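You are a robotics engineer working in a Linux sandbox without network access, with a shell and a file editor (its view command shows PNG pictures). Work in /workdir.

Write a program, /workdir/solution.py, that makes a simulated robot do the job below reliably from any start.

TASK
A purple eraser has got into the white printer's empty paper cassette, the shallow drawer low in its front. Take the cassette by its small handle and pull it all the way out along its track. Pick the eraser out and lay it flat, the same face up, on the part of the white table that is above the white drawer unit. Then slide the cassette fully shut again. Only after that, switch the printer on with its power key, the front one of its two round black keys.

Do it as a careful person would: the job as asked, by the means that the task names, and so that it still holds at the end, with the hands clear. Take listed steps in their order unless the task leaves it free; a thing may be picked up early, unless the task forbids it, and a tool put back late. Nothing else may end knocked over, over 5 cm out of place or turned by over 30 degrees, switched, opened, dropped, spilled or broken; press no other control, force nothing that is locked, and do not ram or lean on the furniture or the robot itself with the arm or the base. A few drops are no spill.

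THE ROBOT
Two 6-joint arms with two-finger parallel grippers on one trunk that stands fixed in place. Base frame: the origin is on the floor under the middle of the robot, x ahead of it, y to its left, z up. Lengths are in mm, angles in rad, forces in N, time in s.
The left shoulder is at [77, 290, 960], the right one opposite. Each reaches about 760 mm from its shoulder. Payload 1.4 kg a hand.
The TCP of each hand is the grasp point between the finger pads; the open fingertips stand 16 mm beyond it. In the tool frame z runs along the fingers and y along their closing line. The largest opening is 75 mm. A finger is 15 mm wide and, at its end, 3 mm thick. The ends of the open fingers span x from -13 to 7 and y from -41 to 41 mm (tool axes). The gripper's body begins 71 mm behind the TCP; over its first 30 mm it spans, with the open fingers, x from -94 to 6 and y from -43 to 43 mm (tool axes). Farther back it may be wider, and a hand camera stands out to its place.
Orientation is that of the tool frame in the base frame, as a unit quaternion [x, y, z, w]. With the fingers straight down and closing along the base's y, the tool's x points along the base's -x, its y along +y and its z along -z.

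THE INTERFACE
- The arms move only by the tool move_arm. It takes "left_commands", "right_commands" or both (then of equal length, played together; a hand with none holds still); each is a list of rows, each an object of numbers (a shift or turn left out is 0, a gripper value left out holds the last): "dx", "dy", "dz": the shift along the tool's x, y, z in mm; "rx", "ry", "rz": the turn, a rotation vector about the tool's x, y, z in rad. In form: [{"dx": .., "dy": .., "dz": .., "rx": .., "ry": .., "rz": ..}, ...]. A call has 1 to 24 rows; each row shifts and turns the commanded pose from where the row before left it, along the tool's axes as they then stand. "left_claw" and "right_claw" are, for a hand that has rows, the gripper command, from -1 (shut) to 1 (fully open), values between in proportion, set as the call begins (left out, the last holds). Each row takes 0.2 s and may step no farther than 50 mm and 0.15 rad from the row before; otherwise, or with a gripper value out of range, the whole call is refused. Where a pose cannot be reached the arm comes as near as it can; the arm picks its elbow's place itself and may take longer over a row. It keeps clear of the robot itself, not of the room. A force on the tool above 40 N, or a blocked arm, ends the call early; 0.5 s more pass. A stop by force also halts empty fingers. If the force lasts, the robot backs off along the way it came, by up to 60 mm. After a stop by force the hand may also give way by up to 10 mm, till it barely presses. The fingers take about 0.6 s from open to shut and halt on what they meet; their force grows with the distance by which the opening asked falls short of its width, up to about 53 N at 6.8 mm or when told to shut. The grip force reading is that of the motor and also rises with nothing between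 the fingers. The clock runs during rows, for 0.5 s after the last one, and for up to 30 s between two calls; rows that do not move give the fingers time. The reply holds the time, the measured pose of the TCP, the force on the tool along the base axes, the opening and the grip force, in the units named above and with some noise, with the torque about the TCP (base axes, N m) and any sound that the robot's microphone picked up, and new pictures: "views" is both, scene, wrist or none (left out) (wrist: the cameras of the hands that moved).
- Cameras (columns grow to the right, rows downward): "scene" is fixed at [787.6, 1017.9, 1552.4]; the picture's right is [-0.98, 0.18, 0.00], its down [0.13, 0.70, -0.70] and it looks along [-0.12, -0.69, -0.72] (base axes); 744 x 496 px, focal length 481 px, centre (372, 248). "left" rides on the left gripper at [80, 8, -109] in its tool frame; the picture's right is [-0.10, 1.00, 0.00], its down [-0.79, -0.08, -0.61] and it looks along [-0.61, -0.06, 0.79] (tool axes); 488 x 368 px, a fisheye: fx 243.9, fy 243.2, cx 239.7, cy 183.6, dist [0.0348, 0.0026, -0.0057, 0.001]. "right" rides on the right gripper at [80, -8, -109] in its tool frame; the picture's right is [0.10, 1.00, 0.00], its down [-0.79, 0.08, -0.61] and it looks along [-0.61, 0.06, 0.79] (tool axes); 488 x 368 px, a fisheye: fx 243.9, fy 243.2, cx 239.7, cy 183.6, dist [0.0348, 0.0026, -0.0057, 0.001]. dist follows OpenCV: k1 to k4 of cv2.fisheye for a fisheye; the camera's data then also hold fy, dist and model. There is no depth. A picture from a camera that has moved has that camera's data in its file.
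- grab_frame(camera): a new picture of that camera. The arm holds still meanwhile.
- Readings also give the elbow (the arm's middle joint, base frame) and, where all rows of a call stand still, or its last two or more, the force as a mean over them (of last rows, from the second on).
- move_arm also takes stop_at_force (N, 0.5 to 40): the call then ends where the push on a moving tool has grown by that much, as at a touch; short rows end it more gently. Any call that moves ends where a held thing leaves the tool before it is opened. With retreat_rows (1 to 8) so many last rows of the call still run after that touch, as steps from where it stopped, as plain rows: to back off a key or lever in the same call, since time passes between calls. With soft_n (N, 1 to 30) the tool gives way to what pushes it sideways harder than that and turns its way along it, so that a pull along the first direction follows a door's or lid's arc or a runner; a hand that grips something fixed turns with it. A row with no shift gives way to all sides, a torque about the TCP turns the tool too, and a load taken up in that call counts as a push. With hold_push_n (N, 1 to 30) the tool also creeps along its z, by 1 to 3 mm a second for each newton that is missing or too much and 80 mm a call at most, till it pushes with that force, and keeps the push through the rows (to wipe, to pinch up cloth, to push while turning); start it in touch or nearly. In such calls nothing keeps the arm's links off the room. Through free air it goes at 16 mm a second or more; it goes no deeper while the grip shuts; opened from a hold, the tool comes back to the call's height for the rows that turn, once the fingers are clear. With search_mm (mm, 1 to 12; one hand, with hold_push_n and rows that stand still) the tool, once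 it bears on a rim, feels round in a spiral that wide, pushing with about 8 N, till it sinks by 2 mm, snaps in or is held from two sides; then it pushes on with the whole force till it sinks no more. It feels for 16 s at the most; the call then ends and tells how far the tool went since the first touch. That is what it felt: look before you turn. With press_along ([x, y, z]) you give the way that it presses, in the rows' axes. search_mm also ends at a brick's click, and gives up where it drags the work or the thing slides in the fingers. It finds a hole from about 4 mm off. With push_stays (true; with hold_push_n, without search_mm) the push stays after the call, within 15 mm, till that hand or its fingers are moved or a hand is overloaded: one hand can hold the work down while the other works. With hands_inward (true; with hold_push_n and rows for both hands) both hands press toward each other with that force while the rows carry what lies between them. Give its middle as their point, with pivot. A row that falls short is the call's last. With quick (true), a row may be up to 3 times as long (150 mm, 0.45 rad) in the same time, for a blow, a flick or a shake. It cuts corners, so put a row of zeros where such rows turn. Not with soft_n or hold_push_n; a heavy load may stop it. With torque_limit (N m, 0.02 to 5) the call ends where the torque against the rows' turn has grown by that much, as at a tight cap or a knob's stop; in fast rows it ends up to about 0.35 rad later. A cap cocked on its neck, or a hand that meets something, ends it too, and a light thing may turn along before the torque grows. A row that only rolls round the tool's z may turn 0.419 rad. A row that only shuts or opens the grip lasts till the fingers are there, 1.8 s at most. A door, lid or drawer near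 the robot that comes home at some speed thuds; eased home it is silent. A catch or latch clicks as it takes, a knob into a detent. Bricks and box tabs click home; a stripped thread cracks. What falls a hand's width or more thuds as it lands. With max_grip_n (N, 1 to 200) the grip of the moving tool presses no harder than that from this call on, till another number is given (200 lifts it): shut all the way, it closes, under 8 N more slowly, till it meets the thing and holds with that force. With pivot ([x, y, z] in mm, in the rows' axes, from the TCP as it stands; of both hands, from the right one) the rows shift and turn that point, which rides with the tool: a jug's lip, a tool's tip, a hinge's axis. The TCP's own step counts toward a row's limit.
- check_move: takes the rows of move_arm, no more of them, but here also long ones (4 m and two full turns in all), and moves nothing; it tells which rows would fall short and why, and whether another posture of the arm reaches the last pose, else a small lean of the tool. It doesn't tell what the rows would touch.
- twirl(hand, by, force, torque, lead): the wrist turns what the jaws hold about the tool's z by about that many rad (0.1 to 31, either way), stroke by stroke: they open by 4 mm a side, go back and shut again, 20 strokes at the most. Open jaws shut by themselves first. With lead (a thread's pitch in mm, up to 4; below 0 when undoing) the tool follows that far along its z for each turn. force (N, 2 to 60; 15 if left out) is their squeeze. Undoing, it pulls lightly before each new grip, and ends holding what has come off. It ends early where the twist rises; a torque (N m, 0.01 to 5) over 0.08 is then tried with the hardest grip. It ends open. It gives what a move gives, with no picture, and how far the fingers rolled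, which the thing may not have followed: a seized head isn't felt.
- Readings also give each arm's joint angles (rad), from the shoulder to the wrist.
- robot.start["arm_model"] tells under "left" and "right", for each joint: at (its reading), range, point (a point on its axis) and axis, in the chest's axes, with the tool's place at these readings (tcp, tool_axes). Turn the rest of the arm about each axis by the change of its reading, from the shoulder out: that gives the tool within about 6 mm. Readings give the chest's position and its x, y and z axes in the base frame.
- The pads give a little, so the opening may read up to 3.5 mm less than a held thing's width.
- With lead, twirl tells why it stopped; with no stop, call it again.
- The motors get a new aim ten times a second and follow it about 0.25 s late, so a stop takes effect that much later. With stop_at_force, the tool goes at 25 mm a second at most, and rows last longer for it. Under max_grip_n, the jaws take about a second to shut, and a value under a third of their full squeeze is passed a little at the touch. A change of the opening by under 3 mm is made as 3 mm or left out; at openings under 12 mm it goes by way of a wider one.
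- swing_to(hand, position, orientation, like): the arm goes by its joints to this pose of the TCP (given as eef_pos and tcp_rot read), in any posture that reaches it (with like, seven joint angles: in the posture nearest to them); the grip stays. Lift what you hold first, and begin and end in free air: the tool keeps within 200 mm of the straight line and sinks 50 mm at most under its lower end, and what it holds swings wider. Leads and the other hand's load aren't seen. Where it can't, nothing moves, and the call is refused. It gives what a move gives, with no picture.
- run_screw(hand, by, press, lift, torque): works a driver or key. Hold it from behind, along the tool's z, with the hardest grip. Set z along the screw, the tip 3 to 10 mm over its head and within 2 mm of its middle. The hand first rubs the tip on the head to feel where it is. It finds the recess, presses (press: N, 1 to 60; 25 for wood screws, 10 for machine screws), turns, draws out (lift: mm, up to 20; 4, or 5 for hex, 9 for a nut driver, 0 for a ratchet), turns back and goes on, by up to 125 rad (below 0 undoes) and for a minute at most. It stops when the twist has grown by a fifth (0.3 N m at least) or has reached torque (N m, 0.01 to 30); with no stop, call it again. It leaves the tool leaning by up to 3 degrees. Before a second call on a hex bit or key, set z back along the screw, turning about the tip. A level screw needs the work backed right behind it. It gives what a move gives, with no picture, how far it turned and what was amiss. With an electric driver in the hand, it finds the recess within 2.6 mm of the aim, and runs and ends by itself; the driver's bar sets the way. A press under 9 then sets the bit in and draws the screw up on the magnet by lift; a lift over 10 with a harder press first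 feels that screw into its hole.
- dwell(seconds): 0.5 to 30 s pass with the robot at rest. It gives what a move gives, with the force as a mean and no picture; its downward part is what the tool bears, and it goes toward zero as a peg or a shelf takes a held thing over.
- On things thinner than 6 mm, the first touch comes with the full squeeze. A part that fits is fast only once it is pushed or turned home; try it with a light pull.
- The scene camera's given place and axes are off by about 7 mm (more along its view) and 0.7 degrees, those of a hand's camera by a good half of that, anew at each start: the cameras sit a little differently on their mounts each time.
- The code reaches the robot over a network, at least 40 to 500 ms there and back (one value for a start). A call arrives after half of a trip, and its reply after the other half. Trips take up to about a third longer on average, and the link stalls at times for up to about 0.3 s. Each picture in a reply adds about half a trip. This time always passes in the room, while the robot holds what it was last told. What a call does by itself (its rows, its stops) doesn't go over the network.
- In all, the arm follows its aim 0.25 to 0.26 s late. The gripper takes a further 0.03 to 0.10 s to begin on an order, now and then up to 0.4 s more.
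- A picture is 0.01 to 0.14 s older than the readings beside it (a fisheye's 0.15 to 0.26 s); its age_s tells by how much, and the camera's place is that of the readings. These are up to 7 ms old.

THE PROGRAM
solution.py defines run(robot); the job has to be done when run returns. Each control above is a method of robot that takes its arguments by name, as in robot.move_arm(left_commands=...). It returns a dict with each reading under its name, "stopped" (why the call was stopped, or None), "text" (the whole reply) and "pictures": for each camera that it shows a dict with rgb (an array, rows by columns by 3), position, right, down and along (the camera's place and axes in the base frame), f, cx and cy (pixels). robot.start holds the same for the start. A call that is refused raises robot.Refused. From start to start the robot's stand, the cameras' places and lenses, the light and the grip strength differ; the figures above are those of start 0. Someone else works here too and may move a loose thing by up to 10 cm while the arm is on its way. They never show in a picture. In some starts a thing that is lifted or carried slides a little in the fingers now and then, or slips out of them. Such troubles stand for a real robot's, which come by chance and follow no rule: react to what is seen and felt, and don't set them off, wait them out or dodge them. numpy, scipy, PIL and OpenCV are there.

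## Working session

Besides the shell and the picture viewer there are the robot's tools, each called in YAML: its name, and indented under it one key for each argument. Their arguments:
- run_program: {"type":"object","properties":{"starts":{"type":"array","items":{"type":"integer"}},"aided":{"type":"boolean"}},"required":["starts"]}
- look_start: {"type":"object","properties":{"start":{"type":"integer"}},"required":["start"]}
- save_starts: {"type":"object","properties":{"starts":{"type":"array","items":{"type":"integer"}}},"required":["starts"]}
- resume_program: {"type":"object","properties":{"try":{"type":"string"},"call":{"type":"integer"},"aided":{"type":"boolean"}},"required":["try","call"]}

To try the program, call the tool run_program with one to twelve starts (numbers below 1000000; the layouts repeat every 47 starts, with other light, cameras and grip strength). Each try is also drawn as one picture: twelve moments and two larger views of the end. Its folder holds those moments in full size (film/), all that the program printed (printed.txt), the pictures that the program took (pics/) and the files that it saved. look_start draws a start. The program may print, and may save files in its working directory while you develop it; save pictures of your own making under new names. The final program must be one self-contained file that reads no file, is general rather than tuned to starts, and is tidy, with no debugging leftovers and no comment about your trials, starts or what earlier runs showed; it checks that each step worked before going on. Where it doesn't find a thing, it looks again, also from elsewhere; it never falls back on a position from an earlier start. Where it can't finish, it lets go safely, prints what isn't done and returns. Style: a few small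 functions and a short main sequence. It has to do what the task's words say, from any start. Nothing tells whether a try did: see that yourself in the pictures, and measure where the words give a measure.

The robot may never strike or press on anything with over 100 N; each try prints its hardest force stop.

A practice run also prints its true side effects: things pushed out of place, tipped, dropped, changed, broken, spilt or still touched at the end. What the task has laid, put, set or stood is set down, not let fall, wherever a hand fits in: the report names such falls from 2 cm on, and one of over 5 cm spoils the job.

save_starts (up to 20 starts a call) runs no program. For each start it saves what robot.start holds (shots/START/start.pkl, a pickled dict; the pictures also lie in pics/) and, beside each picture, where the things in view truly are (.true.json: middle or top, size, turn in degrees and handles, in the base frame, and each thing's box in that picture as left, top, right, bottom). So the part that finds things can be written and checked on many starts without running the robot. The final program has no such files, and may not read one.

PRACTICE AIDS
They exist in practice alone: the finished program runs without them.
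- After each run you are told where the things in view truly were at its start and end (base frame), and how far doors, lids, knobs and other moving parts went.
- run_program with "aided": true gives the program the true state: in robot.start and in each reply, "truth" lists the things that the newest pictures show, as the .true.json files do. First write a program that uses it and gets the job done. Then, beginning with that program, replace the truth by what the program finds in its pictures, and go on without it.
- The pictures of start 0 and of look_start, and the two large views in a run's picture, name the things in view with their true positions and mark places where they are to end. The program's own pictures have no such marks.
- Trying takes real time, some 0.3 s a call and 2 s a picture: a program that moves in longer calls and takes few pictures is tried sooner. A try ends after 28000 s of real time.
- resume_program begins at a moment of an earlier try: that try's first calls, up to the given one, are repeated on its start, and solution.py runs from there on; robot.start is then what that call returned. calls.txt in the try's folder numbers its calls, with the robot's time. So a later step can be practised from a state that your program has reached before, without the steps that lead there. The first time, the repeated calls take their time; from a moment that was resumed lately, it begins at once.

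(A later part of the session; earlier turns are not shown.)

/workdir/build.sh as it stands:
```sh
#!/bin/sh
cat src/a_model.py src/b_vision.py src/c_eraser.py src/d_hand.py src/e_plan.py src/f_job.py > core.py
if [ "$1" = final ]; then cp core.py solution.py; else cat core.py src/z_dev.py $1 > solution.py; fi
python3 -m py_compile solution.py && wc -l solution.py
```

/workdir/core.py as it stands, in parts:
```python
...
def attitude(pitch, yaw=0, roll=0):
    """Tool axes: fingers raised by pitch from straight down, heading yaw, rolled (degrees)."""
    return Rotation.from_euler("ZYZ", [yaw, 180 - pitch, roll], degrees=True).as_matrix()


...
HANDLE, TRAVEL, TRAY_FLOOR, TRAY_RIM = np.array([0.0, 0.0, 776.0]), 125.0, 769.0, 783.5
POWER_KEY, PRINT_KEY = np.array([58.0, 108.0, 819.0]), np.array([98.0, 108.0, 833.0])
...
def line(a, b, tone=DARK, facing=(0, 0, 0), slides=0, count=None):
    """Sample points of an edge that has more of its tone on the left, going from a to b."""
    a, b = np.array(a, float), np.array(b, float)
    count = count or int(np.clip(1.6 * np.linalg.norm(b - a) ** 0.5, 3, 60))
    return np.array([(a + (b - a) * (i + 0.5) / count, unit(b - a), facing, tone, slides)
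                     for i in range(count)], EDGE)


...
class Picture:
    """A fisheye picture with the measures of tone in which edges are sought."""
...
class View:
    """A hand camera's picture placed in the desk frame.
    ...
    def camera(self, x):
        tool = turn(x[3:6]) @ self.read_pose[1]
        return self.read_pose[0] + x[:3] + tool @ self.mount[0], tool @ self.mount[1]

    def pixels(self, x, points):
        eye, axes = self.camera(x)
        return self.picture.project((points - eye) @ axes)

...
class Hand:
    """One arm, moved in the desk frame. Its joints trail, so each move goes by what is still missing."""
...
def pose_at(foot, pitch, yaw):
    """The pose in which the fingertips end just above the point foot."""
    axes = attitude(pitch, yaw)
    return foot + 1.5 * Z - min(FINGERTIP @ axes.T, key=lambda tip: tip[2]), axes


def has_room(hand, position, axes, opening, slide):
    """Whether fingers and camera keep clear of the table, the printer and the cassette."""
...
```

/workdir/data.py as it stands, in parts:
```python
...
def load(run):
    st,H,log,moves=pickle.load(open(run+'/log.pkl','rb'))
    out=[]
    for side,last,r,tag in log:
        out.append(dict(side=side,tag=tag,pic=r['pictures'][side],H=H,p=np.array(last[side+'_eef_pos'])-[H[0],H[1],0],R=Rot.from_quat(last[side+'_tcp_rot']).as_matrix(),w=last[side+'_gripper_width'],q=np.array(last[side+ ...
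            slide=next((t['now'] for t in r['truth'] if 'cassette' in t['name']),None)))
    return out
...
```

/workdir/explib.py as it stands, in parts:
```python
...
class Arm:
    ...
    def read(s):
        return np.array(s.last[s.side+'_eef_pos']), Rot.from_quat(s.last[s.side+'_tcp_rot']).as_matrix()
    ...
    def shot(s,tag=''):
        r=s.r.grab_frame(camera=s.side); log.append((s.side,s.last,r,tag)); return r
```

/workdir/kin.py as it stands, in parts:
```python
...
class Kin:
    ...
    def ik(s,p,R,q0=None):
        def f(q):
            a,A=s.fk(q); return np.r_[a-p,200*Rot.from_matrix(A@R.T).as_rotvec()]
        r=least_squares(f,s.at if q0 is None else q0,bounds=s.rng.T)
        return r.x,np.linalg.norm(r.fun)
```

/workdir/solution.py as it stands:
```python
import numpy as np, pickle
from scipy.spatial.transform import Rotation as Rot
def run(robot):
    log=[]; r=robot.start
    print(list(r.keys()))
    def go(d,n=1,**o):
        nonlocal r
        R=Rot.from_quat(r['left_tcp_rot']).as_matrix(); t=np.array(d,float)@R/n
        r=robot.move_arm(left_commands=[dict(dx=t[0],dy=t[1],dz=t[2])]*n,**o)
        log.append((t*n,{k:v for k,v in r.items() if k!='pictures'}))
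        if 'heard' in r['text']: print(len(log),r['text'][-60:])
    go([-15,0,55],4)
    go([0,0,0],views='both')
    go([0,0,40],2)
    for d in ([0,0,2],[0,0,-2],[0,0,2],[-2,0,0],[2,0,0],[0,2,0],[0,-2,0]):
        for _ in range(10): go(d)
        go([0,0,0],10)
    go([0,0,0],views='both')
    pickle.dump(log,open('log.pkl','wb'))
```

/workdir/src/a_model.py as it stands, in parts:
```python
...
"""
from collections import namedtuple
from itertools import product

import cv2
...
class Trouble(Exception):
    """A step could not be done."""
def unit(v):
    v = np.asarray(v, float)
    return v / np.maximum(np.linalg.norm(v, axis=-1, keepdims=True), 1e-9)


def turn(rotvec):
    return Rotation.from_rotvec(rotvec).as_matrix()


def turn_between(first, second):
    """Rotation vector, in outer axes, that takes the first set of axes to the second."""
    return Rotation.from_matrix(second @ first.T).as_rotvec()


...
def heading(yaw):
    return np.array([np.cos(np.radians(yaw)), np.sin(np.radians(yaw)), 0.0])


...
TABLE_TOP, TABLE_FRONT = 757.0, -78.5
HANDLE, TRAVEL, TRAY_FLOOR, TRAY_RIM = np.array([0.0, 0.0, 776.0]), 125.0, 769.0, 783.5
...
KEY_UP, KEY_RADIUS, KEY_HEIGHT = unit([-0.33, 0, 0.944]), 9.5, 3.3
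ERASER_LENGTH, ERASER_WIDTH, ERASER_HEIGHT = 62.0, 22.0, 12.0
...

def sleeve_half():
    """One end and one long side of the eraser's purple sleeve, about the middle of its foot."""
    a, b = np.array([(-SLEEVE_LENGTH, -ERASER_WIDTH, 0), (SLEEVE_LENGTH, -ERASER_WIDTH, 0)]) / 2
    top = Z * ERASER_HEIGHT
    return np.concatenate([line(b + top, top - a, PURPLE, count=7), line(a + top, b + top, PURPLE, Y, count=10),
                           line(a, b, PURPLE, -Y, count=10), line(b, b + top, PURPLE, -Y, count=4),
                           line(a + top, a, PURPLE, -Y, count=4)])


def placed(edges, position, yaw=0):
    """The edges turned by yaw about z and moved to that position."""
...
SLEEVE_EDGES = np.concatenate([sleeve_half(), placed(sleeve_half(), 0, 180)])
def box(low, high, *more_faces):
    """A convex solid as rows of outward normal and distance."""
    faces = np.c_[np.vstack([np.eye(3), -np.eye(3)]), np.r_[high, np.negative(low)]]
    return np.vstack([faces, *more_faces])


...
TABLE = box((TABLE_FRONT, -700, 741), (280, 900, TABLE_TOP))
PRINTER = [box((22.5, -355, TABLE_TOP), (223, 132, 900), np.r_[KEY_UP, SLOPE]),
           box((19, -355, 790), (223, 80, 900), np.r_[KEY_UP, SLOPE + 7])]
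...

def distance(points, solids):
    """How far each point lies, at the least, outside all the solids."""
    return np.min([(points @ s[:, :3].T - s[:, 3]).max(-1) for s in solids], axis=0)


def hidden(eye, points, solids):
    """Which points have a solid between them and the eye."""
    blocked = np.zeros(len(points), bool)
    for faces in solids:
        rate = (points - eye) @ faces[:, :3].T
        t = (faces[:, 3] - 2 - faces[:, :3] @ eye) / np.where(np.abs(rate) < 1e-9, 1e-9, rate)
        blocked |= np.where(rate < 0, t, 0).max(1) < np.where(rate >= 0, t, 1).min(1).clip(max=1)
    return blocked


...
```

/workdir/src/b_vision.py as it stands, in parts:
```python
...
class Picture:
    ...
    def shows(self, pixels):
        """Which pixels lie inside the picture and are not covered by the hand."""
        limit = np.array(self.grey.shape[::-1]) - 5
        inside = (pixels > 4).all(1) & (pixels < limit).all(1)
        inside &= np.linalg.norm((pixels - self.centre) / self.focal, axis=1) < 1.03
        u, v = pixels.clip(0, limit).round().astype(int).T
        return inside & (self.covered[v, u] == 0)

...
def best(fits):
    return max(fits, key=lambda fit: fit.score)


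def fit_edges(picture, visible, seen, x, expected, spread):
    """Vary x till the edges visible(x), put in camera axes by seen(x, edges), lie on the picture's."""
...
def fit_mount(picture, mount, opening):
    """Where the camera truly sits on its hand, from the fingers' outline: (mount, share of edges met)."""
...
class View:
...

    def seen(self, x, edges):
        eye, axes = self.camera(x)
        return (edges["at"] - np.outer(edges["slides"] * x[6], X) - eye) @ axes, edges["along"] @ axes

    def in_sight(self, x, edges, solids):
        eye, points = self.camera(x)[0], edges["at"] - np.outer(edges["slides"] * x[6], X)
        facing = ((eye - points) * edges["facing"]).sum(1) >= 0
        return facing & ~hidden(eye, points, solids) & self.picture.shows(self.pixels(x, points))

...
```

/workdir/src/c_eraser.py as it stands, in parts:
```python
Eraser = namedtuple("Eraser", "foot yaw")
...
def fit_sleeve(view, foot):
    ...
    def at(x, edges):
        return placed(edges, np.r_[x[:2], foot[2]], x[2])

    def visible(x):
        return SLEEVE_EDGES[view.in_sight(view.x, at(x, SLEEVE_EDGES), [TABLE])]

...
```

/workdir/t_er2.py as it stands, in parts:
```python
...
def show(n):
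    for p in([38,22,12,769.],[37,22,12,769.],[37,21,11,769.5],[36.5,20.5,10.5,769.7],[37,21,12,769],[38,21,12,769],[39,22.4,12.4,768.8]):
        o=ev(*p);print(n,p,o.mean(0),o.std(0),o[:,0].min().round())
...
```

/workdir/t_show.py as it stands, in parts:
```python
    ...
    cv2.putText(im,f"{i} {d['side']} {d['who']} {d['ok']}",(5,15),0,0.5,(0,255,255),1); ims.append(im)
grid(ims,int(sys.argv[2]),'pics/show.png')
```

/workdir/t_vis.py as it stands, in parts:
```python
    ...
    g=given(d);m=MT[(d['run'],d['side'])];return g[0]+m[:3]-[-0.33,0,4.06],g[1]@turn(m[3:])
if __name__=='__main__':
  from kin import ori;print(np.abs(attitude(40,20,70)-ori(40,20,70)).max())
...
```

```bash
cd /workdir && cat > t_reach.py <<'E'
import pickle,numpy as np
from kin import *
import core
from core import attitude,pose_at,POWER_KEY,TRAY_FLOOR,has_room
st=pickle.load(open('shots/1/start.pkl','rb'))
K={s:Kin(st,s) for s in('left','right')}
class R: start=st
hands={s:core.Hand(R,s) for s in K}
Hs=[(666,-83),(616,-83),(566,-133),(666,-133),(616,-133)]
def el(s,p,A,H):
    q,e=K[s].ik(p+[H[0],H[1],0],A); return q[2] if e<1 else 0
for H in Hs:
    print('H',H)
    for s,sg in(('left',-1),('right',1)):
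        print(' key',s,[round(el(s,POWER_KEY-attitude(p,22*sg)@[5,0,14],attitude(p,22*sg),H),2) for p in (40,45,50,55,60,65,70,75)])
    print(' handle',[round(el('right',core.HANDLE-6*attitude(p,0,90)[:,2],attitude(p,0,90),H),2) for p in (40,45,50,55)])
    foot=np.array([-59,0,TRAY_FLOOR])
    for s,yaws in (('left',(-90,-70,-55,-10,0)),('right',(0,10,55,70,90))):
      for y in yaws:
        op=75 if abs(y)<20 else 22/np.cos(np.radians(90-abs(y)))+24*np.tan(np.radians(90-abs(y)))+16
        print(' er',s,y,' '.join(f"{el(s,*pose_at(foot,p,y),H):.2f}{' ' if has_room(hands[s],*pose_at(foot,p,y),op,125) else '*'}" for p in (30,36,42,48,54,60,66)))
E
python3 t_reach.py | sed 's/np.float64//g'
```

```text
H (666, -83)
 key left [0, 0, 0, 0, (0.68), (0.89), (1.03), (1.13)]
 key right [0, 0, 0, 0, 0, (0.55), (0.78), (0.91)]
 handle [(1.19), (1.32), (1.41), (1.49)]
 er left -90 0.00  0.00  0.00  0.00  0.00  0.00* 0.00*
 er left -70 0.00  0.00  0.00  0.00  0.66* 0.89* 1.04*
 er left -55 0.00* 0.00* 0.00* 0.68* 0.95* 1.13* 1.25*
 er left -10 0.00  0.00  0.00  0.57  0.88  1.07  1.20*
 er left 0 0.00  0.00  0.00  0.00  0.66  0.89  1.04*
 er right 0 0.87  1.12  1.28  1.44  1.57  1.67  1.76*
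 er right 10 0.92  1.18  1.33  1.49  1.62  1.73  1.81*
 er right 55 0.75* 1.02* 1.17* 1.33* 1.46* 1.56* 1.64*
 er right 70 0.36  0.76  0.93  1.09  1.22* 1.32* 1.41*
 er right 90 0.00  0.00  0.00  0.00  0.00  0.41* 0.54*
H (616, -83)
 key left [0, (0.47), (0.84), (1.05), (1.2), (1.32), (1.41), (1.48)]
 key right [0, 0, (0.34), (0.78), (0.99), (1.13), (1.24), (1.31)]
 handle [(1.53), (1.63), (1.71), (1.77)]
 er left -90 0.00  0.00  0.00  0.00  0.66  0.85* 0.99*
 er left -70 0.00  0.35  0.76  1.01  1.18* 1.31* 1.41*
 er left -55 0.00* 0.70* 0.95* 1.17* 1.33* 1.46* 1.55*
 er left -10 0.00  0.54  0.84  1.07  1.24  1.37  1.47*
 er left 0 0.00  0.00  0.64  0.91  1.09  1.23  1.33*
 er right 0 1.29  1.46  1.58  1.71  1.82  1.91  1.98*
 er right 10 1.33  1.51  1.63  1.76  1.87  1.97  2.04*
 er right 55 1.25* 1.41* 1.53* 1.65* 1.76* 1.85* 1.92*
 er right 70 1.12  1.26  1.36  1.47  1.57* 1.65* 1.72*
 er right 90 0.82  0.92  0.99  1.05  1.11  1.15* 1.19*
H (566, -133)
 key left [(0.45), (0.85), (1.07), (1.23), (1.36), (1.46), (1.54), (1.6)]
 key right [(0.89), (1.11), (1.28), (1.41), (1.53), (1.62), (1.69), (1.75)]
 handle [(1.9), (1.98), (2.05), (2.1)]
 er left -90 0.00  0.00  0.40  0.77  0.96  1.10* 1.21*
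 er left -70 0.00  0.68  0.93  1.14  1.30* 1.42* 1.52*
 er left -55 0.00* 0.83* 1.04* 1.25* 1.40* 1.53* 1.62*
 er left -10 0.00  0.49  0.80  1.03  1.20  1.32  1.42*
 er left 0 0.00  0.00  0.52  0.82  1.01  1.15  1.25*
 er right 0 1.73  1.86  1.96  2.07  2.17  2.25  2.31*
 er right 10 1.75  1.89  1.99  2.11  2.21  2.29  2.35*
 er right 55 1.67* 1.79* 1.87* 1.97* 2.06* 2.14* 2.20*
 er right 70 1.56  1.66  1.73  1.81  1.88* 1.94* 2.00*
 er right 90 1.37  1.41  1.44  1.47  1.49  1.49* 1.49*
H (666, -133)
 key left [0, 0, 0, 0, 0, (0.55), (0.78), (0.91)]
 key right [0, 0, 0, 0, (0.68), (0.89), (1.03), (1.13)]
 handle [(1.31), (1.43), (1.52), (1.59)]
 er left -90 0.00  0.00  0.00  0.00  0.00  0.00* 0.00*
 er left -70 0.00  0.00  0.00  0.00  0.00* 0.49* 0.77*
 er left -55 0.00* 0.00* 0.00* 0.00* 0.54* 0.85* 1.02*
 er left -10 0.00  0.00  0.00  0.00  0.00  0.62  0.85*
 er left 0 0.00  0.00  0.00  0.00  0.00  0.00  0.51*
 er right 0 1.07  1.29  1.42  1.57  1.70  1.80  1.87*
 er right 10 1.11  1.32  1.46  1.61  1.73  1.83  1.91*
 er right 55 0.91* 1.12* 1.25* 1.39* 1.51* 1.60* 1.68*
 er right 70 0.66  0.88  1.01  1.13  1.24* 1.33* 1.41*
 er right 90 0.00  0.00  0.00  0.00  0.00  0.00* 0.00*
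H (616, -133)
 key left [0, 0, (0.33), (0.78), (0.99), (1.13), (1.24), (1.31)]
 key right [0, (0.47), (0.84), (1.05), (1.2), (1.32), (1.41), (1.48)]
 handle [(1.64), (1.73), (1.8), (1.86)]
 er left -90 0.00  0.00  0.00  0.00  0.00  0.46* 0.73*
 er left -70 0.00  0.00  0.00  0.65  0.92* 1.10* 1.22*
 er left -55 0.00* 0.00* 0.45* 0.87* 1.09* 1.25* 1.36*
 er left -10 0.00  0.00  0.00  0.59  0.88  1.06  1.19*
 er left 0 0.00  0.00  0.00  0.00  0.59  0.84  0.99*
 er right 0 1.44  1.60  1.71  1.84  1.95  2.03  2.10*
 er right 10 1.47  1.63  1.75  1.87  1.98  2.07  2.14*
 er right 55 1.35* 1.49* 1.59* 1.71* 1.80* 1.89* 1.95*
 er right 70 1.22  1.33  1.42  1.51  1.59* 1.67* 1.73*
 er right 90 0.94  1.00  1.04  1.07  1.09  1.10* 1.10*
```

```bash
cd /workdir && python3 - <<'E'
import json,glob
for t in json.load(open('shots/1/pics/000_scene.true.json')) if glob.glob('shots/1/pics/000_scene.true.json') else json.load(open(glob.glob('shots/1/**/*scene*.true.json',recursive=True)[0])): print(str(t)[:250])
E
grep -h -o '"name": "[^"]*drawer[^}]*}' shots/1/*.json shots/1/*/*.json 2>/dev/null| head -5 | cut -c1-400
cat > t_unit.py <<'E'
import pickle,cv2,numpy as np
from core import *
L=pickle.load(open('runs/008_start1/looks.pkl','rb'))
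def view(d): return View(Picture(d['pic']),d['read'],d['mount'],d['w'],d['x'])
def rect(d,pts):
    v=view(d); px=v.pixels(v.x,pts).astype(np.float32)
    return cv2.remap(d['pic']['rgb'][:,:,::-1].copy(),px[...,0],px[...,1],cv2.INTER_CUBIC)
if __name__=='__main__':
    yy,zz=np.meshgrid(np.arange(800,50,-1.),np.arange(780,150,-1.))
    a=[rect(L[i],np.dstack([0*yy-95,yy,zz])) for i in (2,3)]
    for im in a:
        for y in range(100,800,100): cv2.putText(im,str(y),(800-y-12,620),0,.4,(0,255,255)); cv2.line(im,(800-y,600),(800-y,610),(0,255,255))
        for z in range(200,780,100): cv2.putText(im,str(z),(12,780-z+4),0,.4,(0,255,255)); cv2.line(im,(0,780-z),(10,780-z),(0,255,255))
    yy,xx=np.meshgrid(np.arange(800,50,-1.),np.arange(200,-120,-1.))
    b=[rect(L[i],np.dstack([xx,yy,0*xx+757])) for i in (2,4)]
    for im in b:
        for x in range(-100,200,50): cv2.putText(im,str(x),(12,200-x+4),0,.4,(0,255,255)); cv2.line(im,(0,200-x),(10,200-x),(0,255,255))
    cv2.imwrite('pics/show.png',np.vstack([np.hstack(a),np.hstack(b)]))
    for i in (2,3,4): v=view(L[i]); print(v.camera(v.x)[0],v.x)
E
python3 t_unit.py
```

```text
time_s
things
[-375.65072949  411.15980676 1033.0187367 ] [-6.18792126e+02  8.28630805e+01  5.35552457e+00  1.03531099e-02
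 -1.24944001e-02 -3.16322413e-02 -1.19767711e-01]
[-325.15020168  356.43109944  994.01176353] [-6.18357347e+02  8.55763329e+01  5.48904399e+00  5.14843956e-03
 -1.02685063e-02 -2.80784229e-02  1.19193038e+02]
[-219.51434224  442.59923802  944.40599892] [-6.16655849e+02  8.38893193e+01  2.81928815e+00  1.41402129e-02
 -6.38794233e-03 -3.22898906e-02 -3.73631782e-01]
```

View /workdir/pics/show.png

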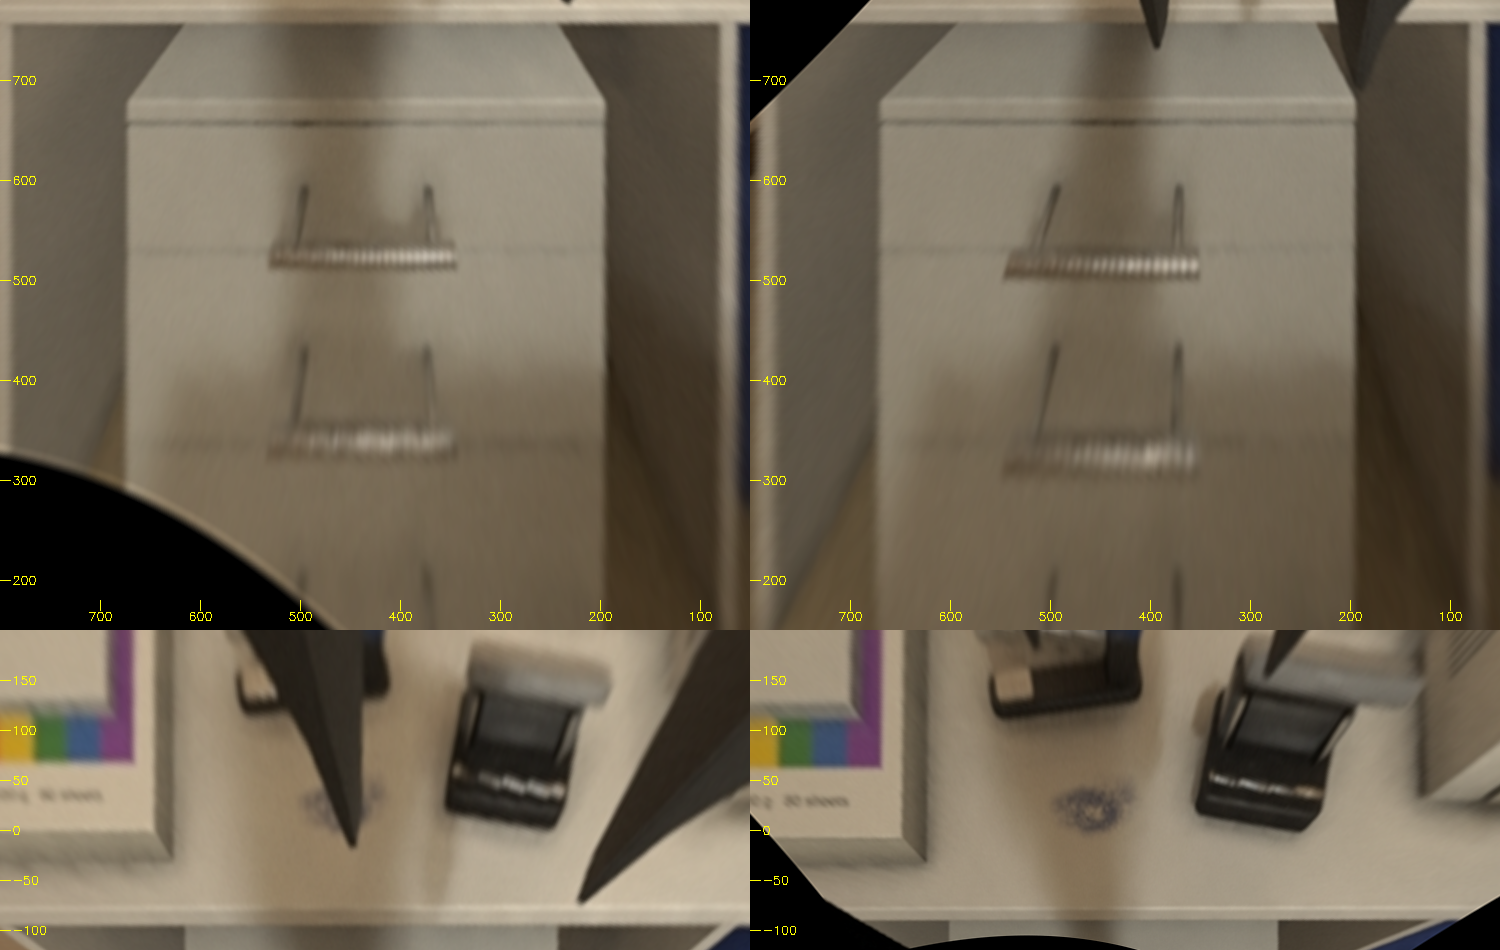

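```bash
cd /workdir && cp -r src src_v1 && python3 - <<'E'
import re
def sub(path, old, new):
    s=open(path).read(); assert s.count(old)==1,(path,old,s.count(old)); open(path,'w').write(s.replace(old,new))
sub('src/a_model.py','from collections import namedtuple\n','from collections import namedtuple\nfrom contextlib import suppress\n')
sub('src/a_model.py','''def sleeve_half():''','''UNIT_WIDTH = 474.0
UNIT_EDGES = np.concatenate([line(np.add(a, side * UNIT_WIDTH / 2 * Y), np.add(b, side * UNIT_WIDTH / 2 * Y))
                             for a, b, side in (((-95, 0, 300), (-95, 0, 670), 1), ((-90, 0, 680), (-30, 0, 680), 1),
                                                ((-30, 0, 680), (-90, 0, 680), -1), ((-95, 0, 670), (-95, 0, 300), -1))])


def sleeve_half():''')
sub('src/a_model.py','''def distance(points, solids):''','''def cassette_walls(slide):
    return [box((-3 - slide, -79, 765), (28 - slide, 79, TRAY_RIM)),
            box((17 - slide, 76, 765), (30, 80, TRAY_RIM)), box((17 - slide, -80, 765), (30, -76, TRAY_RIM))]


def distance(points, solids):''')
sub('src/a_model.py','''def hidden(eye, points, solids):
    """Which points have a solid between them and the eye."""''','''def hidden(eye, points, solids, margin):
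    """Which points have a solid, shrunk by the margin, between them and the eye."""''')
sub('src/a_model.py','faces[:, 3] - 2 - faces','faces[:, 3] - margin - faces')
sub('src/b_vision.py','def in_sight(self, x, edges, solids):','def in_sight(self, x, edges, solids, margin=2):')
sub('src/b_vision.py','~hidden(eye, points, solids)','~hidden(eye, points, solids, margin)')
sub('src/b_vision.py','''    def seen(self, x, edges):
        eye, axes = self.camera(x)''','''    def brightness(self, points):
        """The picture's log brightness at a grid of points."""
        u, v = np.float32(self.pixels(self.x, points)).transpose(2, 0, 1)
        return np.log(cv2.remap(self.picture.grey, u, v, cv2.INTER_LINEAR) + 12)

    def seen(self, x, edges):
        eye, axes = self.camera(x)''')
sub('src/c_eraser.py','at(x, SLEEVE_EDGES), [TABLE])]','at(x, SLEEVE_EDGES), cassette_walls(view.x[6]), 0)]')
open('src/c_eraser.py','a').write('''

def find_drawer_unit(view):
    """The y of the drawer unit's middle, if the view shows both its sides."""
    def visible(x):
        return UNIT_EDGES[view.in_sight(view.x, placed(UNIT_EDGES, x), [TABLE])]

    fit = best(fit_edges(view.picture, visible, lambda x, edges: view.seen(view.x, placed(edges, x)),
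                         y * Y, y * Y, np.array([10.0, 30.0, 10.0])) for y in np.arange(-400.0, 900, 25))
    return fit.x[1] if fit.share > 0.6 and fit.score > 20 else None


class TableMap:
    """How far each place on the table's top lies from anything that a view shows there or leaves unseen."""

    CELL = 3.0

    def __init__(self, view):
        self.corner = np.array([TABLE_FRONT + 12, 100, TABLE_TOP])
        rows, columns = np.indices((70, 250))
        points = self.corner + self.CELL * np.dstack([rows, columns, 0 * rows])
        tone = cv2.GaussianBlur(view.brightness(points), (0, 0), 0.8)
        shown = view.picture.shows(view.pixels(view.x, points.reshape(-1, 3))).reshape(tone.shape)
        bare = shown & (np.hypot(*np.gradient(tone)) < 0.03) & (tone > np.median(tone[shown]) - 0.5)
        self.clear = self.CELL * cv2.distanceTransform(np.uint8(bare), cv2.DIST_L2, 5)

    def room(self, a, b):
        """The least room along the line from a to b."""
        cells = ((np.linspace(a, b, 30) - self.corner)[:, :2] / self.CELL).round().astype(int)
        return self.clear[tuple(cells.clip(0, np.array(self.clear.shape) - 1).T)].min()


def display_lit(view):
    """Whether the printer's display shows lettering."""
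    up, across = np.mgrid[-3:3.1, -16:16.1]
    points = np.array([148.0, 108.3, 847.7]) + np.dstack([up * KEY_UP[2], across, -up * KEY_UP[0]])
    return view.brightness(points).std() > 0.05
''')
E
cat > src/d_hand.py <<'E'


# ---------------------------------------------------------------- moving

SHOULDER, ELBOW, SHOULDER_PLAY = 1, 3, 16.0


def arm_posture(model, angles):
    """TCP, tool axes, and a point and the axis of each joint, in the chest's axes."""
    axes, origin, points, hinges = np.eye(3), np.zeros(3), [], []
    turns = turn(unit(model["axis"]) * (angles - model["at"])[:, None])
    for point, hinge, turned in zip(np.array(model["point"]), model["axis"], turns):
        points.append(origin + axes @ point)
        hinges.append(axes @ hinge)
        axes = axes @ turned
        origin = points[-1] - axes @ point
    return origin + axes @ model["tcp"], axes @ np.transpose(model["tool_axes"]), np.array(points), np.array(hinges)


class Hand:
    """One arm, moved in the desk frame.

    The joints trail, so each move goes by what is still missing. The shoulder has the most play,
    so the hand comes down on a thing by that joint alone, turning it one way only.
    """

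    def __init__(self, robot, side):
        self.robot, self.side, self.reply = robot, side, robot.start
        self.model, self.chest = robot.start["arm_model"][side], np.transpose(robot.start["chest axes"])
        self.error, self.was_sinking = np.zeros(6), True
        shot, (position, axes) = robot.start["pictures"][side], self.read_pose()
        self.given_mount = ((shot["position"] - position) @ axes,
                            axes.T @ np.transpose([shot["right"], shot["down"], shot["along"]]))
        self.mount, self.mount_share = self.given_mount, 0.0

    @property
    def opening(self):
        return self.reply[self.side + "_gripper_width"]

    @property
    def angles(self):
        return np.array(self.reply[self.side + "_joint angles"])

    @property
    def clicked(self):
        return "click" in str(self.reply.get("heard"))

    def read_pose(self):
        return (np.array(self.reply[self.side + "_eef_pos"], float),
                Rotation.from_quat(self.reply[self.side + "_tcp_rot"]).as_matrix())

    @property
    def position(self):
        return self.read_pose()[0] + self.error[:3]

    @property
    def axes(self):
        return turn(self.error[3:]) @ self.read_pose()[1]

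    def angles_for(self, position, axes):
        """The joint angles that come nearest to a pose."""
        position = (position - self.error[:3] - self.robot.start["chest position"]) @ self.chest
        axes = self.chest.T @ turn(-self.error[3:]) @ axes
        angles, (low, high) = np.array(self.model["at"]), np.transpose(self.model["range"])
        for _ in range(20):
            tcp, tool, points, hinges = arm_posture(self.model, angles)
            miss = np.r_[position - tcp, 200 * turn_between(tool, axes)]
            if np.linalg.norm(miss) < 0.3:
                return angles, True
            rates = np.c_[np.cross(hinges, tcp - points), 200 * hinges]
            change = np.linalg.solve(rates @ rates.T + 50 * np.eye(len(angles)), rates @ miss)
            angles = (angles + change / max(1, np.abs(change).max() / 0.4)).clip(low, high)
        return angles, False

    def bend(self, position, axes):
        """The elbow's angle at a pose, 0 where that is out of reach."""
        angles, reached = self.angles_for(position, axes)
        return angles[ELBOW] * reached

    def raised(self, position, axes, by):
        """That pose, swung about the shoulder till it is so much higher."""
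        tcp, _, points, hinges = arm_posture(self.model, self.angles_for(position, axes)[0])
        arm, hinge = self.chest @ (tcp - points[SHOULDER]), self.chest @ hinges[SHOULDER]
        swing = hinge * by / np.cross(hinge, arm)[2]
        return position + turn(swing) @ arm - arm, turn(turn(self.error[3:]) @ swing) @ axes

    def send(self, rows, opening=None, **options):
        if opening is not None:
            options[self.side + "_claw"] = min(opening / 37.5 - 1, 1.0)
        before = self.angles[SHOULDER]
        self.reply = self.robot.move_arm(**{self.side + "_commands": rows}, **options)
        if abs(self.angles[SHOULDER] - before) > 0.006:
            self.was_sinking = self.angles[SHOULDER] > before
        if self.reply["stopped"]:
            raise Trouble(f"the {self.side} arm was stopped: {self.reply['stopped']}")

    def shift(self, by, rotvec=np.zeros(3), step=45, **options):
        """Shift and turn along a straight line."""
        count = int(max(1, np.ceil(np.linalg.norm(by) / step), np.ceil(np.linalg.norm(rotvec) / 0.12)))
        ahead, each = by @ self.read_pose()[1] / count, rotvec @ self.axes / count
        rows = [dict(zip(("dx", "dy", "dz", "rx", "ry", "rz"), map(float, [*ahead @ turn(i * each), *each])))
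                for i in range(count)]
        for first in range(0, count, 24):
            self.send(rows[first:first + 24], **options)

    def move(self, position, axes, **options):
        self.shift(position - self.position, turn_between(self.axes, axes), **options)

    def grip(self, opening, force=200):
        self.send([{"dx": 0.0}] * 5, opening, max_grip_n=force)

    def rise(self, by, step=10):
        self.move(*self.raised(self.position, self.axes, by), step=step)

    def rise_to(self, level):
        for _ in range(5):
            if self.position[2] < level - 3:
                self.rise(level - self.position[2])

    def glide(self, position, axes):
        """Move there without dipping on the way."""
        if self.was_sinking and self.angles_for(position, axes)[0][SHOULDER] < self.angles[SHOULDER] - 0.01:
            self.rise(SHOULDER_PLAY)
        self.move(position, axes, step=15)

    def sink_to(self, level, press=6.0, gentle=False):
        """Sink to that level, to a click, or till so many mm of command go into pressing; True at the level."""
        lost = -2 * SHOULDER_PLAY
        while lost < press and self.position[2] > level + 0.8:
            before = self.position[2]
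            by = min(before - level, 3 if gentle else max(0.6 * (before - level), 3))
            self.rise(-by, step=8)
            if self.clicked:
                return False
            gone = before - self.position[2]
            lost = 0 if gone > max(0.6 * by, 1.5) else lost + max(by - gone, 0.5)
        return lost < press

    def line_up(self, position, axes):
        """Get to where sinking leads to that pose."""
        for _ in range(6):
            height = self.position[2] - position[2]
            if np.linalg.norm(self.raised(position, axes, height)[0] - self.position) < 1.3:
                return
            self.move(*self.raised(position, axes, max(height, 24)), step=10)

    def hover(self, position, axes):
        """Come down from above till just over that pose."""
        for height in (28, 8):
            self.line_up(position, axes)
            self.sink_to(position[2] + height)

    def look(self, slide):
        """Take a picture and place it and the hand in the desk frame; None if the desk isn't found."""
        self.send([{"dx": 0.0}], views="wrist")
        picture = Picture(self.reply["pictures"][self.side])
        if self.opening > 70 and self.mount_share < 0.88:
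            mount, share = fit_mount(picture, self.given_mount, self.opening)
            if share > max(self.mount_share, 0.5):
                self.mount, self.mount_share = mount, share
        view = View(picture, self.read_pose(), self.mount, self.opening, np.r_[self.error, slide])
        if not view.locate():
            return None
        self.error = view.x[:6]
        return view
E
cat > src/e_plan.py <<'E'


# ---------------------------------------------------------------- choosing a grasp

FINGERTIP = np.array([(7.4, 0, 12), (3, 0, 15.3), (-3, 0, 16), (-10, 0, 11)])
FINGER_RIDGE = np.vstack([np.linspace((7.4, 2, 12), (7.8, 6.3, -15), 8), np.linspace((7.8, 6.3, -15), (7.8, 22, -56), 9),
                          np.linspace((7.4, 0, 12), (7.8, 0, -56), 16), np.linspace((-10, 2, 11), (-70, 15, -56), 12)])
RELAY_SPOT, RELAY_YAW = np.array([-52.0, 32.0, TRAY_FLOOR]), -40
LANE_X, LANE_YAW, LAY_YAW = -50.0, -35, 0
Grasp = namedtuple("Grasp", "hand pitch yaw opening width lay_yaw")


def pose_at(foot, pitch, yaw, gap=1.5):
    """The pose in which the fingertips end just above the point foot."""
    axes = attitude(pitch, yaw)
    return foot + gap * Z - min(FINGERTIP @ axes.T, key=lambda tip: tip[2]), axes


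def has_room(hand, position, axes, opening, slide):
    """Whether fingers and camera keep clear of the table, the printer and the cassette."""
    ridge, things = FINGER_RIDGE + Y * opening / 2, PRINTER + cassette_walls(slide)
    fingers = position + np.vstack([ridge, ridge * [1, -1, 1]]) @ axes.T
    camera = position + axes @ (hand.given_mount[0] + [9, 0, -12])
    return distance(fingers, things).min() > 2 and distance(camera, [TABLE, *things]) > 25


def grasp_choices(hand, eraser):
    """(cost, grasp) across the eraser, which turns into line as the fingers shut, or by its ends."""
    for pitch, quarter, skew in product(range(30, 64, 3), range(4), range(-30, 31, 5)):
        yaw, by_ends = (eraser.yaw + 90 * quarter + skew + 180) % 360 - 180, quarter % 2
        if abs(yaw) > 100 or (by_ends and abs(skew) > 5):
            continue
        angle = np.radians(abs(skew))
        opening = 75 if by_ends else ERASER_WIDTH / np.cos(angle) + 24 * np.tan(angle) + 16
        lay_yaw = LAY_YAW if hand.side == "left" else RELAY_YAW + 90 * by_ends
        cost = abs(skew) + abs(pitch - 39) + 25 * by_ends + 0.3 * abs(yaw) + 200 * (hand.side == "right")
        yield cost, Grasp(hand, pitch, yaw, opening, ERASER_LENGTH if by_ends else ERASER_WIDTH, lay_yaw)


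def plan_grasp(left, right, eraser, spot, slide):
    """The best grasp with which the left hand can lay the eraser on the spot, else one with which
    the right hand can move it within the left's reach."""
    hands = [left, right] if np.linalg.norm(eraser.foot - RELAY_SPOT) > 15 else [left]
    choices = sorted((choice for hand in hands for choice in grasp_choices(hand, eraser)), key=lambda c: c[0])
    for least_bend, (_, grasp) in product((0.9, 0.7), choices):
        target = spot if grasp.hand is left else RELAY_SPOT
        poses = pose_at(eraser.foot, grasp.pitch, grasp.yaw), pose_at(target, grasp.pitch, grasp.lay_yaw)
        if all(has_room(grasp.hand, *pose, grasp.opening, slide) for pose in poses) \
                and all(grasp.hand.bend(*pose) > least_bend for pose in poses):
            return grasp
    raise Trouble("no hand can get a grip on the eraser where it lies")


def plan_press(left, right):
    """The hand, and the pose in which its shut fingertips touch the power key."""
    for least_bend, pitch, (hand, yaw) in product((1.0, 0.85, 0.7), range(39, 70, 3), ((left, -22), (right, 22))):
        pose = pose_at(POWER_KEY, pitch, yaw, gap=0)
        if hand.bend(*pose) > least_bend and has_room(hand, pose[0] + 3 * Z, pose[1], 0, 0):
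            return hand, pose
    raise Trouble("no hand reaches the power key")
E
cat > src/f_job.py <<'E'


# ---------------------------------------------------------------- the job

HANDLE_AXES = attitude(45, 0, 90)
SURVEYS = [((440, -60, 935), attitude(40, 0, 85)), ((420, -20, 950), attitude(25)),
           ((420, -170, 950), attitude(25)), ((380, 30, 980), attitude(30, 15, 85)),
           ((380, -220, 980), attitude(30, 0, 85))]
OTHER_STANDPOINTS = np.array([(0, 0, 0), (-20, 15, 15), (-15, -20, 30), (-40, 0, 45)])


class Job:
    def __init__(self, robot):
        self.left, self.right = Hand(robot, "left"), Hand(robot, "right")
        self.slide, self.unit_y, self.table, self.spot = 0.0, None, None, None

    def views(self, hand, position, axes, **options):
        """Views of the desk from that pose and, as more are wanted, from others near by."""
        for offset in OTHER_STANDPOINTS:
            hand.move(position + offset, axes, **options)
            view = hand.look(self.slide)
            if view:
                yield view

    def look_from(self, hand, position, axes, **options):
        for view in self.views(hand, position, axes, **options):
            return view
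        raise Trouble(f"the {hand.side} camera can't make out the printer")

    def park(self, hand):
        hand.rise_to(880)
        home = np.array([330, 300 if hand is self.left else -300, 960]) + hand.error[:3]
        hand.move(home, attitude(15), opening=75)

    def find_printer(self):
        self.park(self.left)
        for position, axes in SURVEYS:
            self.right.move(position + self.right.error[:3], axes)
            view = self.right.look(self.slide)
            if view:
                self.left.error[:2], self.slide = view.x[:2], view.x[6]
                return
        raise Trouble("the printer was not found")

    def find_unit(self):
        for y in (380, 480, 260):
            for view in self.views(self.left, np.array([-260, y, 950]), attitude(20, -10)):
                self.unit_y = find_drawer_unit(view)
                if self.unit_y is not None:
                    return
        raise Trouble("the drawer unit was not found")

    def find_spot(self):
        """Choose a bare place over the drawer unit that is open toward the table's front."""
        places = [np.array([x, self.unit_y + y, TABLE_TOP]) for x in (-5, 10, 25) for y in range(-160, 161, 10)]

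        def room(place):
            return self.table.room(place, np.r_[LANE_X, place[1:]])

        for view in self.views(self.left, np.array([-90, self.unit_y, 900]), attitude(35, -5), opening=75):
            self.table = TableMap(view)
            self.spot = max(places, key=lambda place: min(room(place), 60) - 0.02 * place[1] - 0.05 * abs(place[0] - 10))
            if room(self.spot) > 35:
                return
        raise Trouble("there is no bare place on the table above the drawer unit")

    def look_at_handle(self, back):
        position = HANDLE - self.slide * X - back * HANDLE_AXES[:, 2]
        self.slide = self.look_from(self.right, position, HANDLE_AXES, opening=19).x[6].clip(0, TRAVEL)

    def take_handle(self):
        self.look_at_handle(45)
        for back in (32, 20, 12, 6):
            self.right.move(HANDLE - self.slide * X - back * HANDLE_AXES[:, 2], HANDLE_AXES, step=6)
        self.right.grip(0)
        if not 2.5 < self.right.opening < 9:
            raise Trouble("the handle was missed")

    def run_cassette(self, goal):
        """With the handle held, draw the cassette along its track till it meets the stop."""
        hand, length = self.right, abs(goal - self.slide)
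        way, start, origin = X * np.sign(self.slide - goal), self.right.position, self.slide
        gone, idle = 0.0, 0
        try:
            hand.shift(way * max(length - 6, 0), step=9)
            for _ in range(12):
                before = (hand.position - start) @ way
                hand.shift(4 * way, step=2)
                gone = (hand.position - start) @ way
                idle = idle + 1 if gone - before < 1.2 and gone > length - 3 else 0
                home = hand.clicked or idle > 3 if goal == 0 else idle > 0
                if home or hand.opening < 2.5 or gone > length + 3:
                    break
            hand.shift(-3 * way)
        finally:
            self.slide = np.clip(origin - (hand.position - start)[0], 0, TRAVEL)

    def set_cassette(self, goal):
        hand = self.right
        self.park(self.left)
        hand.move(HANDLE - self.slide * X + [-90, 0, 130], HANDLE_AXES)
        self.look_at_handle(90)
        for _ in range(4):
            with suppress(Trouble):
                self.take_handle()
                self.run_cassette(goal)
            hand.grip(19)
            hand.shift(-25 * HANDLE_AXES[:, 2], step=8)
            self.look_at_handle(70)
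            if abs(self.slide - goal) < 2:
                return self.park(hand)
        raise Trouble(f"the cassette stands {abs(self.slide - goal):.0f} mm short of its stop")

    def seek_eraser(self, near):
        """Look for the eraser, first from the standpoint nearest to where it was last."""
        stands = [((-120, 90, 905), -45), ((-110, 230, 900), -25), ((-90, self.spot[1] - 40, 900), -5)]
        for offset in OTHER_STANDPOINTS:
            for position, yaw in sorted(stands, key=lambda stand: abs(stand[0][1] - near[1])):
                eraser = find_eraser(self.look_from(self.left, position + offset, attitude(38, yaw), opening=75))
                if eraser:
                    return eraser
        raise Trouble("the eraser is nowhere to be seen lying flat")

    def pick(self, grasp, eraser):
        hand = grasp.hand
        position, axes = pose_at(eraser.foot, grasp.pitch, grasp.yaw)
        hand.move(*hand.raised(position, axes, 120), opening=grasp.opening)
        now = find_eraser(self.look_from(hand, *hand.raised(position, axes, 62), step=20))
        if not now or np.linalg.norm(now.foot - eraser.foot) > 10 or heading(now.yaw) @ heading(eraser.yaw) < 0.98:
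            raise Trouble("the eraser has been moved")
        position = position + now.foot - eraser.foot
        hand.hover(position, axes)
        hand.sink_to(position[2])
        if np.linalg.norm(hand.position - position) > 6:
            raise Trouble("the fingers don't get down beside the eraser")
        hand.grip(0, 30)

    def route(self, grasp, source):
        """Feet and yaws along which the eraser is carried: low, unless something stands in the way."""
        over_rim = TRAY_RIM + 12
        if grasp.hand is self.right:
            return [(np.r_[RELAY_SPOT[:2], over_rim], grasp.lay_yaw)]
        route = [(np.array([LANE_X, 135, over_rim]), LANE_YAW)] if source[1] < 135 else []
        stations = np.linspace(max(source[1], 135), self.spot[1], 2 + int(abs(self.spot[1] - source[1]) / 90))
        for y in stations[1:]:
            blocked = self.table.room(np.array([LANE_X, y - 90, 0]), np.array([LANE_X, y + 90, 0])) < 20
            yaw = np.interp(y, (self.spot[1] - 200, self.spot[1]), (LANE_YAW, grasp.lay_yaw))
            route.append((np.array([LANE_X, y, TABLE_TOP + (100 if blocked else 18)]), yaw))
        return route + [(self.spot + 18 * Z, grasp.lay_yaw)]

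    def carry(self, grasp, source):
        hand = grasp.hand
        hand.rise_to(hand.position[2] + (TRAY_RIM + 12 - TRAY_FLOOR if source[2] == TRAY_FLOOR else 18))
        for foot, yaw in self.route(grasp, source):
            if abs(hand.opening - grasp.width) > 8:
                raise Trouble("the eraser is not in the hand")
            hand.glide(*pose_at(foot, grasp.pitch, yaw))
        hand.hover(*pose_at(self.spot if hand is self.left else RELAY_SPOT, grasp.pitch, grasp.lay_yaw))

    def let_go(self, hand):
        """Set down what the fingers hold, open them and rise."""
        if hand.opening > 8 and hand.reply[hand.side + "_grip_force"] > 8:
            with suppress(Trouble):
                hand.sink_to(TABLE_TOP - 5, gentle=True)
            hand.grip(min(hand.opening + 20, 75))
        hand.rise_to(880)

    def lies_on_spot(self, eraser):
        x, y, z = eraser.foot
        return z == TABLE_TOP and x > TABLE_FRONT + 56 and abs(y - self.unit_y) < UNIT_WIDTH / 2 - 50

    def move_eraser(self):
        near = HANDLE
        for _ in range(8):
            eraser = self.seek_eraser(near)
            if self.lies_on_spot(eraser):
                return
            grasp = plan_grasp(self.left, self.right, eraser, self.spot, self.slide)
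            if grasp.hand is self.right:
                self.park(self.left)
            with suppress(Trouble):
                self.pick(grasp, eraser)
                self.carry(grasp, eraser.foot)
            self.let_go(grasp.hand)
            near = grasp.hand.position
            if grasp.hand is self.right:
                self.park(self.right)
        raise Trouble("the eraser could not be laid on the table")

    def switch_on(self):
        """Press the power key till the display is lit. The key toggles, so each press ends at its click."""
        hand, (position, axes) = plan_press(self.left, self.right)
        self.look_from(hand, position + [-80, 0, 90], axes, opening=0)
        for _ in range(5):
            if display_lit(self.look_from(hand, *hand.raised(position, axes, 55), step=20)):
                return self.park(hand)
            with suppress(Trouble):
                hand.hover(position, axes)
                hand.sink_to(position[2] - 10, press=30, gentle=True)
            hand.rise_to(position[2] + 40)
        raise Trouble("the display stays blank")

    def withdraw(self):
        for hand in (self.left, self.right):
            with suppress(Trouble, hand.robot.Refused):
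                self.let_go(hand)
                self.park(hand)


def run(robot):
    job = Job(robot)
    steps = [("find the printer", job.find_printer),
             ("find the drawer unit", job.find_unit),
             ("find a place for the eraser", job.find_spot),
             ("pull the cassette out", lambda: job.set_cassette(TRAVEL)),
             ("lay the eraser on the table", job.move_eraser),
             ("shut the cassette", lambda: job.set_cassette(0.0)),
             ("switch the printer on", job.switch_on)]
    for number, (_, step) in enumerate(steps):
        try:
            step()
        except (Trouble, robot.Refused) as trouble:
            job.withdraw()
            print(f"Stopped because {trouble}. Not done:", ", ".join(name for name, _ in steps[number:]))
            return
E
cat > src/z_dev.py <<'E'


# ---- development logging
import pickle, sys, traceback
np.set_printoptions(precision=1, suppress=True, linewidth=200)
_LOG = open("dev.txt", "w"); _PICS = []
def _say(*a): print(*a, file=_LOG, flush=True)
_send, _look, _find, _plan, _run, _loc, _lit, _unit, _press = Hand.send, Hand.look, find_eraser, plan_grasp, run, View.locate, display_lit, find_drawer_unit, plan_press
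_init = Trouble.__init__
def _tr(self, *a): _say("   TROUBLE", *a); print("trouble:", *a); _init(self, *a)
Trouble.__init__ = _tr
def _who():
    f = sys._getframe(2); names = []
    while f and f.f_code.co_name != "run":
        if f.f_code.co_name not in ("<genexpr>", "<lambda>", "shift", "move", "send", "look", "views", "rise"): names.append(f.f_code.co_name)
        f = f.f_back
    return "<".join([n for n in names if n != "hover"][:2])
def send(self, rows, opening=None, **o):
    before, A = self.position, self.read_pose()[1]
    try: _send(self, rows, opening, **o)
    finally:
        r = self.reply; p = self.position
        if "views" not in o:
            cmd = A @ np.sum([[w.get(k, 0) for k in ("dx", "dy", "dz")] for w in rows], 0)
            _say(r["t"], self.side[0], _who(), "cmd", cmd, "got", p - before, "at", p, "F", np.round(r[self.side + "_contact_force"]), "w", self.opening, r[self.side + "_grip_force"], "el", r[self.side + "_joint angles"][3], r["stopped"] or "", r.get("heard", ""))
def locate(self):
    x0 = self.x.copy(); ok = _loc(self); f = self.last
    _say("   LOOK", len(_PICS), ok, round(f.score, 0), round(f.share, 2), "x", f.x[:3], np.degrees(f.x[3:6]), round(f.x[6], 1), "moved", (f.x - x0)[:3], np.degrees((f.x - x0)[3:6]))
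    _PICS.append(dict(read=self.read_pose, mount=self.mount, x0=x0, x=f.x, ok=ok, score=f.score, share=f.share))
    return ok
def look(self, slide):
    v = _look(self, slide)
    _PICS[-1].update(side=self.side, pic=self.reply["pictures"][self.side], w=self.opening, who=_who(), truth=self.reply.get("truth"), mshare=self.mount_share)
    return v
def find_eraser(view):
    e = _find(view); _say("   ERASER", e); return e
def display_lit(view):
    e = _lit(view); _say("   LIT", e); return e
def find_drawer_unit(view):
    e = _unit(view); _say("   UNIT", e); return e
def plan_grasp(*a):
    g = _plan(*a); _say("   PLAN", g.hand.side, np.array(g[1:]), "spot", a[3]); return g
def plan_press(*a):
    g = _press(*a); _say("   PRESS", g[0].side, g[1][0], round(np.degrees(np.arccos(-g[1][1][2, 2])))); return g
Hand.send, Hand.look, View.locate = send, look, locate
def run(robot):
    try:
        _run(robot)
    except Exception:
        _say(traceback.format_exc()); print(traceback.format_exc()[-400:])
    pickle.dump(_PICS, open("looks.pkl", "wb"))
E
./build.sh && cat > t_plan.py <<'E'
import pickle,time,numpy as np,cv2
from core import *
st=pickle.load(open('shots/1/start.pkl','rb'))
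class R: start=st
l,r=Hand(R,'left'),Hand(R,'right')
spot=np.array([10,555,TABLE_TOP])
for H in [(666,-83),(616,-83),(566,-133),(666,-133),(616,-133)]:
  for e in (-12,0,12):
    for h in (l,r): h.error=np.r_[-H[0]+e,-H[1],0,0,0,0.]
    out=[]
    for er in (Eraser(np.array([-59,0,TRAY_FLOOR]),90),Eraser(RELAY_SPOT,RELAY_YAW)):
        t=time.time()
        try: g=plan_grasp(l,r,er,spot,125); out.append(f"{g.hand.side} p{g.pitch} y{g.yaw} o{g.opening:.0f} ({time.time()-t:.0f}s)")
        except Trouble: out.append('none')
    try: h,p=plan_press(l,r); out.append(f"key {h.side} {np.degrees(np.arccos(-p[1][2,2])):.0f} {h.bend(*p):.2f}")
    except Trouble: out.append('no key')
    print(H,e,*out,sep=' | ')
L=pickle.load(open('runs/008_start1/looks.pkl','rb'))
def view(d): return View(Picture(d['pic']),d['read'],d['mount'],d['w'],d['x'])
print([find_drawer_unit(view(L[i])) for i in (2,3,4)], [display_lit(view(L[i])) for i in (14,15,16,17)])
m=TableMap(view(L[4])); cv2.imwrite('pics/show.png',cv2.resize(np.uint8(np.where(m.clear>0,60+2*m.clear,0).clip(0,255))[::-1,::-1],None,fx=3,fy=3))
E
python3 t_plan.py
```

```text
958 solution.py
(666, -83) | -12 | left p63 y-5 o75 (1s) | left p51 y-40 o38 (0s) | key left 66 0.74
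(666, -83) | 0 | left p63 y0 o75 (1s) | left p48 y-40 o38 (0s) | key left 66 0.89
(666, -83) | 12 | left p57 y0 o75 (0s) | left p45 y-40 o38 (0s) | key left 66 1.02
(616, -83) | -12 | left p51 y0 o75 (0s) | left p39 y-40 o38 (0s) | key left 60 1.08
(616, -83) | 0 | left p48 y0 o75 (0s) | left p39 y-40 o38 (0s) | key left 57 1.08
(616, -83) | 12 | left p45 y0 o75 (0s) | left p39 y-40 o38 (0s) | key left 54 1.09
(566, -133) | -12 | left p54 y0 o75 (0s) | left p39 y-40 o38 (0s) | key right 48 1.09
(566, -133) | 0 | left p51 y0 o75 (0s) | left p39 y-40 o38 (0s) | key right 45 1.08
(566, -133) | 12 | left p48 y0 o75 (0s) | left p39 y-40 o38 (0s) | key right 42 1.06
(666, -133) | -12 | right p39 y0 o75 (1s) | left p60 y-40 o38 (0s) | key right 66 0.74
(666, -133) | 0 | right p39 y0 o75 (1s) | left p57 y-40 o38 (0s) | key right 66 0.89
(666, -133) | 12 | right p39 y0 o75 (1s) | left p54 y-40 o38 (0s) | key right 66 1.01
(616, -133) | -12 | left p63 y-5 o75 (1s) | left p48 y-40 o38 (0s) | key right 60 1.07
(616, -133) | 0 | left p63 y0 o75 (1s) | left p45 y-40 o38 (0s) | key right 57 1.08
(616, -133) | 12 | left p60 y0 o75 (0s) | left p42 y-40 o38 (0s) | key right 54 1.09
[np.float64(434.2465598622406), np.float64(432.7107152209107), None] [np.False_, np.False_, np.False_, np.False_]
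```

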